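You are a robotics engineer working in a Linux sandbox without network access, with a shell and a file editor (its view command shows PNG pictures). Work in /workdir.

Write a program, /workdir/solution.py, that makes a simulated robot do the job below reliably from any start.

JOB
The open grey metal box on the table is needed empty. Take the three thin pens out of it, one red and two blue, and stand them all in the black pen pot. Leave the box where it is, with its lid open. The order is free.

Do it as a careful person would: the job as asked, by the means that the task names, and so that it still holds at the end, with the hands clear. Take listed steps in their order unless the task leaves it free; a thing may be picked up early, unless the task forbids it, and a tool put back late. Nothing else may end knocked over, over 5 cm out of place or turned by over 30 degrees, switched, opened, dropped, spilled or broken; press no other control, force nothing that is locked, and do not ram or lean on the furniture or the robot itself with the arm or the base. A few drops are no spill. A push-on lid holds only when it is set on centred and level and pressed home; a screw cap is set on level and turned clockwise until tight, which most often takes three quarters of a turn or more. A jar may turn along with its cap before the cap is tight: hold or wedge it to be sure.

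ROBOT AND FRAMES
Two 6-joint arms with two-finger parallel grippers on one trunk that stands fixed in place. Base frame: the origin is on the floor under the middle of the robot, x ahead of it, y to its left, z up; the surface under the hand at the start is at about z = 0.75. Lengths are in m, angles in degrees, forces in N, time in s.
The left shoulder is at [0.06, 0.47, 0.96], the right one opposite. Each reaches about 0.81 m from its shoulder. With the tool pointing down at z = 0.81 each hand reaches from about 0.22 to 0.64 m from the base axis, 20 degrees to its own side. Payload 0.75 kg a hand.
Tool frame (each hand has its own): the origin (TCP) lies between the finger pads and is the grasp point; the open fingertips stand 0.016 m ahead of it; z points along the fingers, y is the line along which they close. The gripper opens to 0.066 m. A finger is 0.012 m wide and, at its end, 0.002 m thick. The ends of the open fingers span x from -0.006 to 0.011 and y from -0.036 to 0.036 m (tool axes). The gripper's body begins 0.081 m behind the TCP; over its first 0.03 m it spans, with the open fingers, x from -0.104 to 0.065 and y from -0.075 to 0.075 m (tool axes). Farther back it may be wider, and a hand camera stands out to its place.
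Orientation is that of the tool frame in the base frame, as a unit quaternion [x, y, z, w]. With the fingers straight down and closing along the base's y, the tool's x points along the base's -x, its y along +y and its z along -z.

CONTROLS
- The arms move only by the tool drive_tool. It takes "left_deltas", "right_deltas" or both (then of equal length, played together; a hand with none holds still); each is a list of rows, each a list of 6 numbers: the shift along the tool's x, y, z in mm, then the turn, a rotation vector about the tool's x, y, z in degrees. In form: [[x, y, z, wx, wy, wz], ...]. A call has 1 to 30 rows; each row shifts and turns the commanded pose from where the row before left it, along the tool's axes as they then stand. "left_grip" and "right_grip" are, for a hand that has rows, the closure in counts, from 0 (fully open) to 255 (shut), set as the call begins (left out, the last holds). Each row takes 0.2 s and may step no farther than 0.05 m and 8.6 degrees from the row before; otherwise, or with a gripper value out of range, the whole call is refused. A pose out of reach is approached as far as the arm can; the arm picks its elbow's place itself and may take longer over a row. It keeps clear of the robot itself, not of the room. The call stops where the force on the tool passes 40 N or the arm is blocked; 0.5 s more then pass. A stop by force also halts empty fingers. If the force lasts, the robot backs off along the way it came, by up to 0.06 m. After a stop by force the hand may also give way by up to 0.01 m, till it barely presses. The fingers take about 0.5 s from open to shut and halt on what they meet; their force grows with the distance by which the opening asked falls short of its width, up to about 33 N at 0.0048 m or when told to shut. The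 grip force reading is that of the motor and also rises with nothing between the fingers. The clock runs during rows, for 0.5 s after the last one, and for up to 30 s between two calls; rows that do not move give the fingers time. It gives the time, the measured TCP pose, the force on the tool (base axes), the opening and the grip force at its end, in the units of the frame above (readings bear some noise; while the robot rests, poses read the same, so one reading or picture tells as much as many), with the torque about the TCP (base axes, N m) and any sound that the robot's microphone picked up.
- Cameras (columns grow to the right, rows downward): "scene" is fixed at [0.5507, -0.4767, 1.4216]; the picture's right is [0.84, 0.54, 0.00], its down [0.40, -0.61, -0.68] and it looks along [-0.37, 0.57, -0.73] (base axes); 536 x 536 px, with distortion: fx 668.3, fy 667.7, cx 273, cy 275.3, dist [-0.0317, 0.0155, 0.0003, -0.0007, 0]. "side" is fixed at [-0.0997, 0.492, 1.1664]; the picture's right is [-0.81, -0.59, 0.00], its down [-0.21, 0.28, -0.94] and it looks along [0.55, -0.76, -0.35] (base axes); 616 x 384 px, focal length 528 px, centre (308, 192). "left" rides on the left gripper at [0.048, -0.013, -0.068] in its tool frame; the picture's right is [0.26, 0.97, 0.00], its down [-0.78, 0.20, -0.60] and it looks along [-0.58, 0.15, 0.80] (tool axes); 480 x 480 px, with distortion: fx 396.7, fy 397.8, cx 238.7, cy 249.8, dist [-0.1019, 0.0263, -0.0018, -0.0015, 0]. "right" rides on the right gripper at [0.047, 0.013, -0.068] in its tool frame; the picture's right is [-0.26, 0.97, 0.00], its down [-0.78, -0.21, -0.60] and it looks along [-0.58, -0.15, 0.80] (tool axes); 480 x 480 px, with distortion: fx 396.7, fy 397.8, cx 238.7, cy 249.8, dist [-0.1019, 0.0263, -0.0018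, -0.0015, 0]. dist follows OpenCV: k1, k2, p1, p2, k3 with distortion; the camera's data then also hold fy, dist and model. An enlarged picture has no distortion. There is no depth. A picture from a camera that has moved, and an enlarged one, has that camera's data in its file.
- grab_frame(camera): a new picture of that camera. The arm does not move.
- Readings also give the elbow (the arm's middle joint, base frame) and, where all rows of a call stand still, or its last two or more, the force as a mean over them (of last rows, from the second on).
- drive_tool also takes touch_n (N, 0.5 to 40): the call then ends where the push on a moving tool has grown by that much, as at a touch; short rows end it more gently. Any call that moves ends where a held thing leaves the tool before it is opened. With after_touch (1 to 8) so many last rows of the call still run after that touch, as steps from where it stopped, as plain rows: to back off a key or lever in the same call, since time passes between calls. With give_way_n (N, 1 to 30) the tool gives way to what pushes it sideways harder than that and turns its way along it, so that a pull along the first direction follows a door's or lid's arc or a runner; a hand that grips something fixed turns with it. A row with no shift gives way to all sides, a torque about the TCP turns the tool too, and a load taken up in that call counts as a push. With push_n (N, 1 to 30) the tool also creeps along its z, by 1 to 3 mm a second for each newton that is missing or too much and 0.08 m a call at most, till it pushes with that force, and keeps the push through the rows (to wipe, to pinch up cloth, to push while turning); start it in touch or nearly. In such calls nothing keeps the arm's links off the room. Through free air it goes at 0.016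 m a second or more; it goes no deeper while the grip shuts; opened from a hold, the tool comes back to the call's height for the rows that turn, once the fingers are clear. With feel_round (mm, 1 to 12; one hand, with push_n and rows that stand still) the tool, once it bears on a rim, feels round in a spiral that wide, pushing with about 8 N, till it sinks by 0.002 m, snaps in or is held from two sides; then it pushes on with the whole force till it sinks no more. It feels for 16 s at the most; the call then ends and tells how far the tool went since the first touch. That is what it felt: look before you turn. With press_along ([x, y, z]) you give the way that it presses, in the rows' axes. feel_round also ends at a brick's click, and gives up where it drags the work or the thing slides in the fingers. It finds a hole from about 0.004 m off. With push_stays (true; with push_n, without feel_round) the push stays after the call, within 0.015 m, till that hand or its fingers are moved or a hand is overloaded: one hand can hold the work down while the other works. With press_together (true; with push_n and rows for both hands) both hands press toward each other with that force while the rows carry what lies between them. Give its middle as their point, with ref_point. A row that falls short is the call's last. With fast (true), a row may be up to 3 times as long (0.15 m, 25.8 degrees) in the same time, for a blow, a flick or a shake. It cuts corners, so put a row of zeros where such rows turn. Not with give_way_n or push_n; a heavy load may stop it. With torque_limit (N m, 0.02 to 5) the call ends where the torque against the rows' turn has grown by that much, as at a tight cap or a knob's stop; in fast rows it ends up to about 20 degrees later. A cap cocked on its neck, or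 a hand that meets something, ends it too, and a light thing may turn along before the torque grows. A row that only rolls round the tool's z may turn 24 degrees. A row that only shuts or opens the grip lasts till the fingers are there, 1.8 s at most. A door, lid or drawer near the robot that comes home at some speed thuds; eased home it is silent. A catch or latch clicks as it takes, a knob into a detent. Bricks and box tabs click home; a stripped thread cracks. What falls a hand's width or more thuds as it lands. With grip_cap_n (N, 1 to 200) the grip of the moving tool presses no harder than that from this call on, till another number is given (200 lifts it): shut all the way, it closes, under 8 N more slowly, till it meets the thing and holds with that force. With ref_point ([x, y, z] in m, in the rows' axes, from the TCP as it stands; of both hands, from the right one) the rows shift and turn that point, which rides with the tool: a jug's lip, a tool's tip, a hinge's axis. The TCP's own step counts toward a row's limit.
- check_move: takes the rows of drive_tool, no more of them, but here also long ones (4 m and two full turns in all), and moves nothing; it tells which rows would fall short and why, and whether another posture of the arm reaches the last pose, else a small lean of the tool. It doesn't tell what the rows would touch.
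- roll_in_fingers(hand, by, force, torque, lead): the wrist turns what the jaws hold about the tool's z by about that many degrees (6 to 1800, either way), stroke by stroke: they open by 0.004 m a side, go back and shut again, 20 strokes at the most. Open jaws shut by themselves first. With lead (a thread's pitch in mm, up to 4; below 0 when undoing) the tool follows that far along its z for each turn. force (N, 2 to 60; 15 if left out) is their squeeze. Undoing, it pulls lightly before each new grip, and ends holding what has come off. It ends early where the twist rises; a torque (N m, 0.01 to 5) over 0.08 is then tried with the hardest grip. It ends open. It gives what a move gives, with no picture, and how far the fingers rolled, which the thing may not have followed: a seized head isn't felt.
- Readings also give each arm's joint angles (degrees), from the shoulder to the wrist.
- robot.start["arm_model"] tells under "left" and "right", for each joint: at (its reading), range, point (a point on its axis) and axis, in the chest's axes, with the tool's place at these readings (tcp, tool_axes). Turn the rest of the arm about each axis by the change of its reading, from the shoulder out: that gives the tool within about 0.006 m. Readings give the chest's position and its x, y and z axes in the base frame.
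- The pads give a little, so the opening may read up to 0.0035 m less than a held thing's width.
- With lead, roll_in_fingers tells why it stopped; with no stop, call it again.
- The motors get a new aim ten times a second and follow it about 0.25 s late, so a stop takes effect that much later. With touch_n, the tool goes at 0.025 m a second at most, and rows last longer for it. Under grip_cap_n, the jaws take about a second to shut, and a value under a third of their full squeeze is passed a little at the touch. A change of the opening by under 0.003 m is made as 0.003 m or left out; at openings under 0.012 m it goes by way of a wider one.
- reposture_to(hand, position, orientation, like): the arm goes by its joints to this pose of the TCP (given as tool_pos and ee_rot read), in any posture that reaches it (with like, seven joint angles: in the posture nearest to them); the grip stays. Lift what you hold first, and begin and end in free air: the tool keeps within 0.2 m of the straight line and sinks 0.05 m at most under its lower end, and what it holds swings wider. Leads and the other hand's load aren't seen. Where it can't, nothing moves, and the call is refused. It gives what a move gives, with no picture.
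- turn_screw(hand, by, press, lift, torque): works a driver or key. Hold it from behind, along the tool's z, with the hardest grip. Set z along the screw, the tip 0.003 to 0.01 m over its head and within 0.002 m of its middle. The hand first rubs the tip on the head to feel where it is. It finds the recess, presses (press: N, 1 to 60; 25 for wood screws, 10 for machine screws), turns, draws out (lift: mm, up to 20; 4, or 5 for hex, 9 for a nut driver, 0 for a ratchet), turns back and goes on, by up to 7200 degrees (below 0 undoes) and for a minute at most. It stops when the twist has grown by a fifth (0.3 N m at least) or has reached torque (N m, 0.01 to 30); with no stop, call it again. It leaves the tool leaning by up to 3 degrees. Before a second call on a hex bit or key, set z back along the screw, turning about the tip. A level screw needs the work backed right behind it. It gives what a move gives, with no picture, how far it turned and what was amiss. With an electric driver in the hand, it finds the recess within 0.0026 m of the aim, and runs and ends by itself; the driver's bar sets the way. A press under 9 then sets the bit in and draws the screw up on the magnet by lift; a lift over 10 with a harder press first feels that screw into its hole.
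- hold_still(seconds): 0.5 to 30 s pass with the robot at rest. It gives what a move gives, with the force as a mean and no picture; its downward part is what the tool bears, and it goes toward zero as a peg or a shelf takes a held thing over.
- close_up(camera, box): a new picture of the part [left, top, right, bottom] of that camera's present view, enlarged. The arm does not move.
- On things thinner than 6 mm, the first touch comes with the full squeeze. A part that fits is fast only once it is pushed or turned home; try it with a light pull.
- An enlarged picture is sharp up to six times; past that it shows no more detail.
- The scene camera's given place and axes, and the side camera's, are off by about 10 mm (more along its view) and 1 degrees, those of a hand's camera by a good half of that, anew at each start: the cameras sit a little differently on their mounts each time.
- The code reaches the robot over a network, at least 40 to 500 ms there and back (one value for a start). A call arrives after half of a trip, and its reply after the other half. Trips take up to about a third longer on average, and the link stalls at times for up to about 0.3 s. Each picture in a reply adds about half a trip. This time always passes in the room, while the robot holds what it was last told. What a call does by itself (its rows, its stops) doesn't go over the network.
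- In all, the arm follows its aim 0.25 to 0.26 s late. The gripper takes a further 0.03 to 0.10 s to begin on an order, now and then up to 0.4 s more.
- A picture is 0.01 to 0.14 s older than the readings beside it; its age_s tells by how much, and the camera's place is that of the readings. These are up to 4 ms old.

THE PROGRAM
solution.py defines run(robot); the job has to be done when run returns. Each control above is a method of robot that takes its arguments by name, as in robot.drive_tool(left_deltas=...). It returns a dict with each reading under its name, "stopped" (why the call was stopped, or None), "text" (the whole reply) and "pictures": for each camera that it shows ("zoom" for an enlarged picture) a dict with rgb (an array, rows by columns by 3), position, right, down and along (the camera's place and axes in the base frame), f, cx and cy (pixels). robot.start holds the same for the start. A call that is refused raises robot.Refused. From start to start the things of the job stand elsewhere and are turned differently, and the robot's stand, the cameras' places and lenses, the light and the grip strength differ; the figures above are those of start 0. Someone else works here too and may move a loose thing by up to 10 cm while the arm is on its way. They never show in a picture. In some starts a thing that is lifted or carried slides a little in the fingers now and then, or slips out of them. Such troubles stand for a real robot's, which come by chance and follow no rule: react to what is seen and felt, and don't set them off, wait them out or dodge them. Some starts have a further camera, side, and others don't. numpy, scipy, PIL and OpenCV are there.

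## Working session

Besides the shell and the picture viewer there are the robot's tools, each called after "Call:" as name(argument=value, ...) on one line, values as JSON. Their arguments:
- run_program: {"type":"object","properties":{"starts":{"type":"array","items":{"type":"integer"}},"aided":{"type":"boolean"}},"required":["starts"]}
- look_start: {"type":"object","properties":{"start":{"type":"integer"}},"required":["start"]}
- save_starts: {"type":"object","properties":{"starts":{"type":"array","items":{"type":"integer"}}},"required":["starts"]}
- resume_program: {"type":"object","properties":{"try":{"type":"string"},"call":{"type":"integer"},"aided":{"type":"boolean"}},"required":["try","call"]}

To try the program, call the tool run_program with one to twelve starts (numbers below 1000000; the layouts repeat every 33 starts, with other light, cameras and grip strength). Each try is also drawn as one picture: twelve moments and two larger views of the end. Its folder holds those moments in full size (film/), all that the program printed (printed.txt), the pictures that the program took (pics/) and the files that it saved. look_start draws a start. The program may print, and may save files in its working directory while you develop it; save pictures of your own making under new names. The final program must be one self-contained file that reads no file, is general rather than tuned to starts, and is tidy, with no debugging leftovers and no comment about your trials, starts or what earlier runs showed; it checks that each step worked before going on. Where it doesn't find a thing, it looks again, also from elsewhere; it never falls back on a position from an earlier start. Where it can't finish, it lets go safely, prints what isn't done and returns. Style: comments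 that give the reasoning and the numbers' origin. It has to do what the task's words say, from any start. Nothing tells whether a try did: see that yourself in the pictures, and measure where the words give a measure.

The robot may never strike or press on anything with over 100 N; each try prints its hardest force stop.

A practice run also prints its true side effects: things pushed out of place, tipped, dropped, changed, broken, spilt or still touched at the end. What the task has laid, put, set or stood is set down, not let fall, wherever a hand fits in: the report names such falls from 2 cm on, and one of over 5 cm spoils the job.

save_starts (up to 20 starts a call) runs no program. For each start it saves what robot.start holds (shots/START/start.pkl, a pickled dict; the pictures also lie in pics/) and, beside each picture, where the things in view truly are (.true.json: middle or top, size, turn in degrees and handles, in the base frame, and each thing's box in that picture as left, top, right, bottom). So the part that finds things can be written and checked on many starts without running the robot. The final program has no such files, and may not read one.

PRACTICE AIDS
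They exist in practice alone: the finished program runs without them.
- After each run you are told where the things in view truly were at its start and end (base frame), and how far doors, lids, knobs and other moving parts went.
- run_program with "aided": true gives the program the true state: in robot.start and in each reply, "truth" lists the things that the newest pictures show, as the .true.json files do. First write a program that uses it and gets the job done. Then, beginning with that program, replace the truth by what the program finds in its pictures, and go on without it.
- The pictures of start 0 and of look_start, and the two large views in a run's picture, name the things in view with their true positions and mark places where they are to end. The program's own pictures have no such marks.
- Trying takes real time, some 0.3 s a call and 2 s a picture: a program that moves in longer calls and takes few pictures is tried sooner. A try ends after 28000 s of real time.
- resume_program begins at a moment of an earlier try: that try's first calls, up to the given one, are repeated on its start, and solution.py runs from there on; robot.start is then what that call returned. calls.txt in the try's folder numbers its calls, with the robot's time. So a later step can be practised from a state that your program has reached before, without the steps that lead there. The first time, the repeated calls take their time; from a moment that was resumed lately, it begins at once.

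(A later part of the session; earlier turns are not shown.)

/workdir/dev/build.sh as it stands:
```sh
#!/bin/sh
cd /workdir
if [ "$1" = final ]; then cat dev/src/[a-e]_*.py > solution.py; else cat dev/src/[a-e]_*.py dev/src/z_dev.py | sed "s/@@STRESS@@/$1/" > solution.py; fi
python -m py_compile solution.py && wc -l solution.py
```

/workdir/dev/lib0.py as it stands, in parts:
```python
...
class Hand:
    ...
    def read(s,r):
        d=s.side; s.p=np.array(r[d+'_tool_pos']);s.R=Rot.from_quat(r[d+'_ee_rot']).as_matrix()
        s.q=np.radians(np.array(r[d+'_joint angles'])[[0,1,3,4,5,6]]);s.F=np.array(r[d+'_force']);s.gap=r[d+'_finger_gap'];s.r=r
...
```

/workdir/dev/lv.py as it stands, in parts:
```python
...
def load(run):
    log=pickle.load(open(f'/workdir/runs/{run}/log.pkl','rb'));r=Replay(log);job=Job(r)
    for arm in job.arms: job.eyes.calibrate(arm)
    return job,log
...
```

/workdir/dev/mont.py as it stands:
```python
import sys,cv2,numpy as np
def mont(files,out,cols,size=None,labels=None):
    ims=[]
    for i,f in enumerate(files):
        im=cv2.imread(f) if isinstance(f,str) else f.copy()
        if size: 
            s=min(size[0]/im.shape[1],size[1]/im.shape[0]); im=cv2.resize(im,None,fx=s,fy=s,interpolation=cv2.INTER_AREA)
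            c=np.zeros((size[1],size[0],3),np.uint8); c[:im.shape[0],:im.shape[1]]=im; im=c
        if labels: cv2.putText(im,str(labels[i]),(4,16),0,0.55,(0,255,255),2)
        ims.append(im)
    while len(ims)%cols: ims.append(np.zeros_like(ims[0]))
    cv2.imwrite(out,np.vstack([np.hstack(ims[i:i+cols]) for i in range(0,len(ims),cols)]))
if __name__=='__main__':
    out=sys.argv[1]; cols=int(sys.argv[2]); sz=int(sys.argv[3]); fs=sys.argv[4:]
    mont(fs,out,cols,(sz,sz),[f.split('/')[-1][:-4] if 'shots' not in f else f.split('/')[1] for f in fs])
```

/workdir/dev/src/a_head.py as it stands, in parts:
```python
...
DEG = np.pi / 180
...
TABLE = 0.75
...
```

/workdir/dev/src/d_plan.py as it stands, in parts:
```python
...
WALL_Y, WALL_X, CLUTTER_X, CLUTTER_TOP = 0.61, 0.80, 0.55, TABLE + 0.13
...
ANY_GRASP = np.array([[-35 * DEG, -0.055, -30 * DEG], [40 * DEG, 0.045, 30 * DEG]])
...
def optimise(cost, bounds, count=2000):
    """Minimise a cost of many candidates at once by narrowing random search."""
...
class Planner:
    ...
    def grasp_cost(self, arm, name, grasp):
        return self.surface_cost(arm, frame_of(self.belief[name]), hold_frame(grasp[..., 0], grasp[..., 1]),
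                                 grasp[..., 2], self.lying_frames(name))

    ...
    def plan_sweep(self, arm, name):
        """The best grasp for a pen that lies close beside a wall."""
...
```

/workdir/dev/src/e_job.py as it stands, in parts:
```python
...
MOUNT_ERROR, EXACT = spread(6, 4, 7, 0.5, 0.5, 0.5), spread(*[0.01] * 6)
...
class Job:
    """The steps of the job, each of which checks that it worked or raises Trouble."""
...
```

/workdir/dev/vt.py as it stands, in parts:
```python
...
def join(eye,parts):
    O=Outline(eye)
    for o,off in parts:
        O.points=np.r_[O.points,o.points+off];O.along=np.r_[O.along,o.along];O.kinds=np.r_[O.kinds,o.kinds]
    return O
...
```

Call:
run_program(starts=[34,38,39,44,49,51])

```text
start 34: the program ran to its end; ended at 795 s after 327 calls; force stops 0; side effects: none; picture: runs/032_start34/film.png
truly, at the start (base frame, m): pen middle [0.45, 0.02, 0.759], turned 0.0 degrees; pen pot top [0.475, -0.155, 0.754], turned -8.0 degrees; pen middle [0.45, 0.07, 0.759], turned 0.0 degrees; pen middle [0.45, 0.12, 0.759], turned 0.0 degrees; cash box hook middle [0.359, 0.159, 0.782], turned to 70.0 degrees (shut 0.0, open 70.0); cash box lid middle [0.58, 0.07, 0.883], turned to 105.0 degrees (shut 0.0, open 105.0); cash box middle [0.452, 0.07, 0.776], turned -90.0 degrees; pen pot middle [0.475, -0.155, 0.799], turned -8.0 degrees
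truly, at the end (base frame, m): pen middle [0.46, -0.144, 0.816], turned 38.0 degrees; pen pot top [0.475, -0.155, 0.754], turned -8.0 degrees; pen middle [0.46, -0.157, 0.814], turned 79.0 degrees; pen middle [0.477, -0.162, 0.812], turned 68.0 degrees
truly, parts that move: cash box hook turns from 0 (shut) to 70 (open) degrees: 70 at the start, 70 to 70 on the way, 70 at the end; cash box lid turns from 0 (shut) to 105 (open) degrees: 105 at the start, 105 to 105 on the way, 105 at the end
calls 327 clock 795 real 898 r7/8.8/-1.6 r5/11.2/-1.1 l-2/9.2/-0.0 l-5/7.6/0.0 l0/8.6/0.0 l-5/11.6/-0.7 l-27/9.0/0.8 l4/11.8/0.0 [1, 7, 1] ['35:T-rain', '58:T-rain', '82:T-rain', '109:the pen does not show together with the pot', '116:the pen does not show together with the pot', '123:the pen does not show together with the pot', '153:LOST', '207:LOST', '262:swept']

start 38: the program ran to its end; ended at 533 s after 237 calls; force stops 0; side effects: none; picture: runs/032_start38/film.png
truly, at the start (base frame, m): pen middle [0.496, 0.05, 0.759], turned 0.0 degrees; pen pot top [0.564, -0.097, 0.754], turned 78.0 degrees; pen middle [0.496, 0.1, 0.759], turned 0.0 degrees; pen middle [0.496, 0.15, 0.759], turned 0.0 degrees; cash box hook middle [0.405, 0.189, 0.782], turned to 70.0 degrees (shut 0.0, open 70.0); cash box middle [0.498, 0.1, 0.776], turned -90.0 degrees; cash box lid middle [0.626, 0.1, 0.883], turned to 105.0 degrees (shut 0.0, open 105.0); pen pot middle [0.564, -0.097, 0.799], turned 78.0 degrees
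truly, at the end (base frame, m): pen middle [0.573, -0.101, 0.813], turned -145.0 degrees; pen pot top [0.564, -0.096, 0.754], turned 79.0 degrees; pen middle [0.581, -0.077, 0.823], turned 169.0 degrees; pen middle [0.562, -0.104, 0.812], turned 125.0 degrees; cash box hook middle [0.405, 0.192, 0.782], turned to 70.0 degrees (shut 0.0, open 70.0); cash box lid middle [0.625, 0.1, 0.883], turned to 105.0 degrees (shut 0.0, open 105.0)
truly, parts that move: cash box hook turns from 0 (shut) to 70 (open) degrees: 70 at the start, 70 to 70 on the way, 70 at the end; cash box lid turns from 0 (shut) to 105 (open) degrees: 105 at the start, 105 to 105 on the way, 105 at the end
calls 237 clock 533 real 599 r18/9.0/-0.8 l1/11.5/-0.1 l-4/11.5/-1.9 r16/9.0/0.3 l3/11.9/-1.4 l-27/9.2/-0.3 r3/11.5/-0.6 [4, 5, 5] ['35:T-rain', '59:T-rain', '83:T-rain', '180:swept']

start 39: the program ran to its end; ended at 487 s after 219 calls; force stops 0; side effects: none; picture: runs/032_start39/film.png
truly, at the start (base frame, m): pen middle [0.496, 0.0, 0.759], turned 0.0 degrees; pen pot top [0.471, -0.235, 0.754], turned 134.0 degrees; pen middle [0.496, 0.05, 0.759], turned 0.0 degrees; pen middle [0.496, 0.1, 0.759], turned 0.0 degrees; pen pot middle [0.471, -0.235, 0.799], turned 134.0 degrees; cash box hook middle [0.405, 0.139, 0.782], turned to 70.0 degrees (shut 0.0, open 70.0); cash box middle [0.498, 0.05, 0.776], turned -90.0 degrees; cash box lid middle [0.626, 0.05, 0.883], turned to 105.0 degrees (shut 0.0, open 105.0)
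truly, at the end (base frame, m): pen middle [0.48, -0.235, 0.813], turned 120.0 degrees; pen pot top [0.471, -0.236, 0.754], turned 134.0 degrees; pen middle [0.469, -0.242, 0.813], turned 126.0 degrees; pen middle [0.461, -0.25, 0.815], turned 130.0 degrees; pen pot middle [0.471, -0.236, 0.799], turned 134.0 degrees
truly, parts that move: cash box hook turns from 0 (shut) to 70 (open) degrees: 70 at the start, 70 to 70 on the way, 70 at the end; cash box lid turns from 0 (shut) to 105 (open) degrees: 105 at the start, 105 to 105 on the way, 105 at the end
calls 219 clock 487 real 536 r5/9.0/-0.5 r8/8.7/-1.8 r4/7.0/-0.0 r2/8.7/0.0 r17/9.3/-1.7 l1/11.0/-0.2 r-3/11.6/-2.7 [3, 0, 2] ['35:T-rain', '56:T-rain', '78:T-rain']

start 44: the program ran to its end; ended at 602 s after 262 calls; force stops 0; side effects: none; picture: runs/032_start44/film.png
truly, at the start (base frame, m): pen middle [0.358, 0.0, 0.759], turned 0.0 degrees; pen pot top [0.418, -0.224, 0.754], turned 3.0 degrees; pen middle [0.358, 0.05, 0.759], turned 0.0 degrees; pen middle [0.358, 0.1, 0.759], turned 0.0 degrees; cash box lid middle [0.488, 0.05, 0.883], turned to 105.0 degrees (shut 0.0, open 105.0); cash box hook middle [0.267, 0.139, 0.782], turned to 70.0 degrees (shut 0.0, open 70.0); cash box middle [0.36, 0.05, 0.776], turned -90.0 degrees; pen pot middle [0.418, -0.224, 0.799], turned 3.0 degrees
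truly, at the end (base frame, m): pen middle [0.429, -0.208, 0.816], turned 158.0 degrees; pen pot top [0.418, -0.224, 0.754], turned 3.0 degrees; pen middle [0.422, -0.236, 0.814], turned 176.0 degrees; pen middle [0.425, -0.22, 0.812], turned 165.0 degrees; pen pot middle [0.418, -0.224, 0.799], turned 3.0 degrees
truly, parts that move: cash box lid turns from 0 (shut) to 105 (open) degrees: 105 at the start, 105 to 105 on the way, 105 at the end; cash box hook turns from 0 (shut) to 70 (open) degrees: 70 at the start, 70 to 70 on the way, 70 at the end
calls 262 clock 602 real 718 r2/9.2/0.0 r5/9.2/0.0 r2/9.4/-2.0 r14/9.2/0.0 l-27/9.2/-0.0 r-2/12.1/0.5 l-27/9.0/-0.1 r-7/11.6/-0.2 [1, 0, 0] ['35:T-rain', '58:T-rain', '81:T-rain', '139:swept', '209:swept']

start 49: the program ran to its end; ended at 780 s after 339 calls; force stops 0; side effects: none; picture: runs/032_start49/film.png
truly, at the start (base frame, m): pen middle [0.45, -0.122, 0.759], turned 0.0 degrees; pen pot top [0.436, -0.344, 0.754], turned 115.0 degrees; pen middle [0.45, -0.072, 0.759], turned 0.0 degrees; pen middle [0.45, -0.022, 0.759], turned 0.0 degrees; pen pot middle [0.436, -0.344, 0.799], turned 115.0 degrees; cash box hook middle [0.359, 0.017, 0.782], turned to 70.0 degrees (shut 0.0, open 70.0); cash box lid middle [0.58, -0.072, 0.883], turned to 105.0 degrees (shut 0.0, open 105.0); small flat parcel middle [0.626, -0.395, 0.761], turned -108.0 degrees; cash box middle [0.452, -0.072, 0.776], turned -90.0 degrees; long flat parcel middle [0.686, -0.407, 0.814], turned -54.0 degrees; red basket middle [0.71, -0.46, 0.81], turned -90.0 degrees; thin stick parcel middle [0.693, -0.522, 0.766], turned -18.0 degrees; big parcel middle [0.77, -0.407, 0.786], turned -90.0 degrees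; square parcel middle [0.648, -0.581, 0.77], turned -95.0 degrees
truly, at the end (base frame, m): pen middle [0.431, -0.337, 0.813], turned -106.0 degrees; pen pot top [0.436, -0.344, 0.754], turned 115.0 degrees; pen middle [0.419, -0.332, 0.817], turned -111.0 degrees; pen middle [0.443, -0.342, 0.813], turned 149.0 degrees; pen pot middle [0.436, -0.344, 0.799], turned 115.0 degrees; small flat parcel middle [0.626, -0.395, 0.761], turned -108.0 degrees; long flat parcel middle [0.686, -0.407, 0.814], turned -54.0 degrees; square parcel middle [0.648, -0.581, 0.77], turned -95.0 degrees
truly, parts that move: cash box hook turns from 0 (shut) to 70 (open) degrees: 70 at the start, 70 to 70 on the way, 70 at the end; cash box lid turns from 0 (shut) to 105 (open) degrees: 105 at the start, 105 to 105 on the way, 105 at the end
calls 339 clock 780 real 878 r-1/11.2/-0.7 r4/11.6/-0.8 r0/11.9/-1.5 r2/11.2/-0.0 r-27/8.8/0.5 r-27/9.2/-0.2 r2/11.2/-0.5 r5/11.2/0.0 [0, -1, 0] ['34:T-rain', '55:LOST', '79:T-rain', '102:parted', '110:T-rain', '165:swept', '199:LOST', '221:LOST', '243:swept']

start 51: the program ran to its end; ended at 477 s after 227 calls; force stops 0; side effects: none; picture: runs/032_start51/film.png
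truly, at the start (base frame, m): pen middle [0.45, 0.181, 0.759], turned 0.0 degrees; pen pot top [0.38, -0.128, 0.754], turned 135.0 degrees; pen middle [0.45, 0.231, 0.759], turned 0.0 degrees; pen middle [0.45, 0.281, 0.759], turned 0.0 degrees; cash box hook middle [0.359, 0.32, 0.782], turned to 70.0 degrees (shut 0.0, open 70.0); cash box middle [0.452, 0.231, 0.776], turned -90.0 degrees; cash box lid middle [0.58, 0.231, 0.883], turned to 105.0 degrees (shut 0.0, open 105.0); pen pot middle [0.38, -0.128, 0.799], turned 135.0 degrees
truly, at the end (base frame, m): pen middle [0.372, -0.113, 0.815], turned -135.0 degrees; pen pot top [0.38, -0.128, 0.754], turned 135.0 degrees; pen middle [0.389, -0.133, 0.813], turned 89.0 degrees; pen middle [0.377, -0.134, 0.812], turned 94.0 degrees; cash box hook middle [0.359, 0.321, 0.782], turned to 70.0 degrees (shut 0.0, open 70.0)
truly, parts that move: cash box hook turns from 0 (shut) to 70 (open) degrees: 70 at the start, 70 to 70 on the way, 70 at the end; cash box lid turns from 0 (shut) to 105 (open) degrees: 105 at the start, 105 to 105 on the way, 105 at the end
calls 227 clock 477 real 525 l1/11.3/-2.3 l1/11.2/-1.9 l6/10.6/-1.0 l-3/11.4/-1.6 l-11/11.7/-2.3 l-27/9.2/-2.1 r-0/12.0/0.0 [3, 2, 1] ['35:T-rain', '59:T-rain', '83:T-rain', '172:swept']
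```

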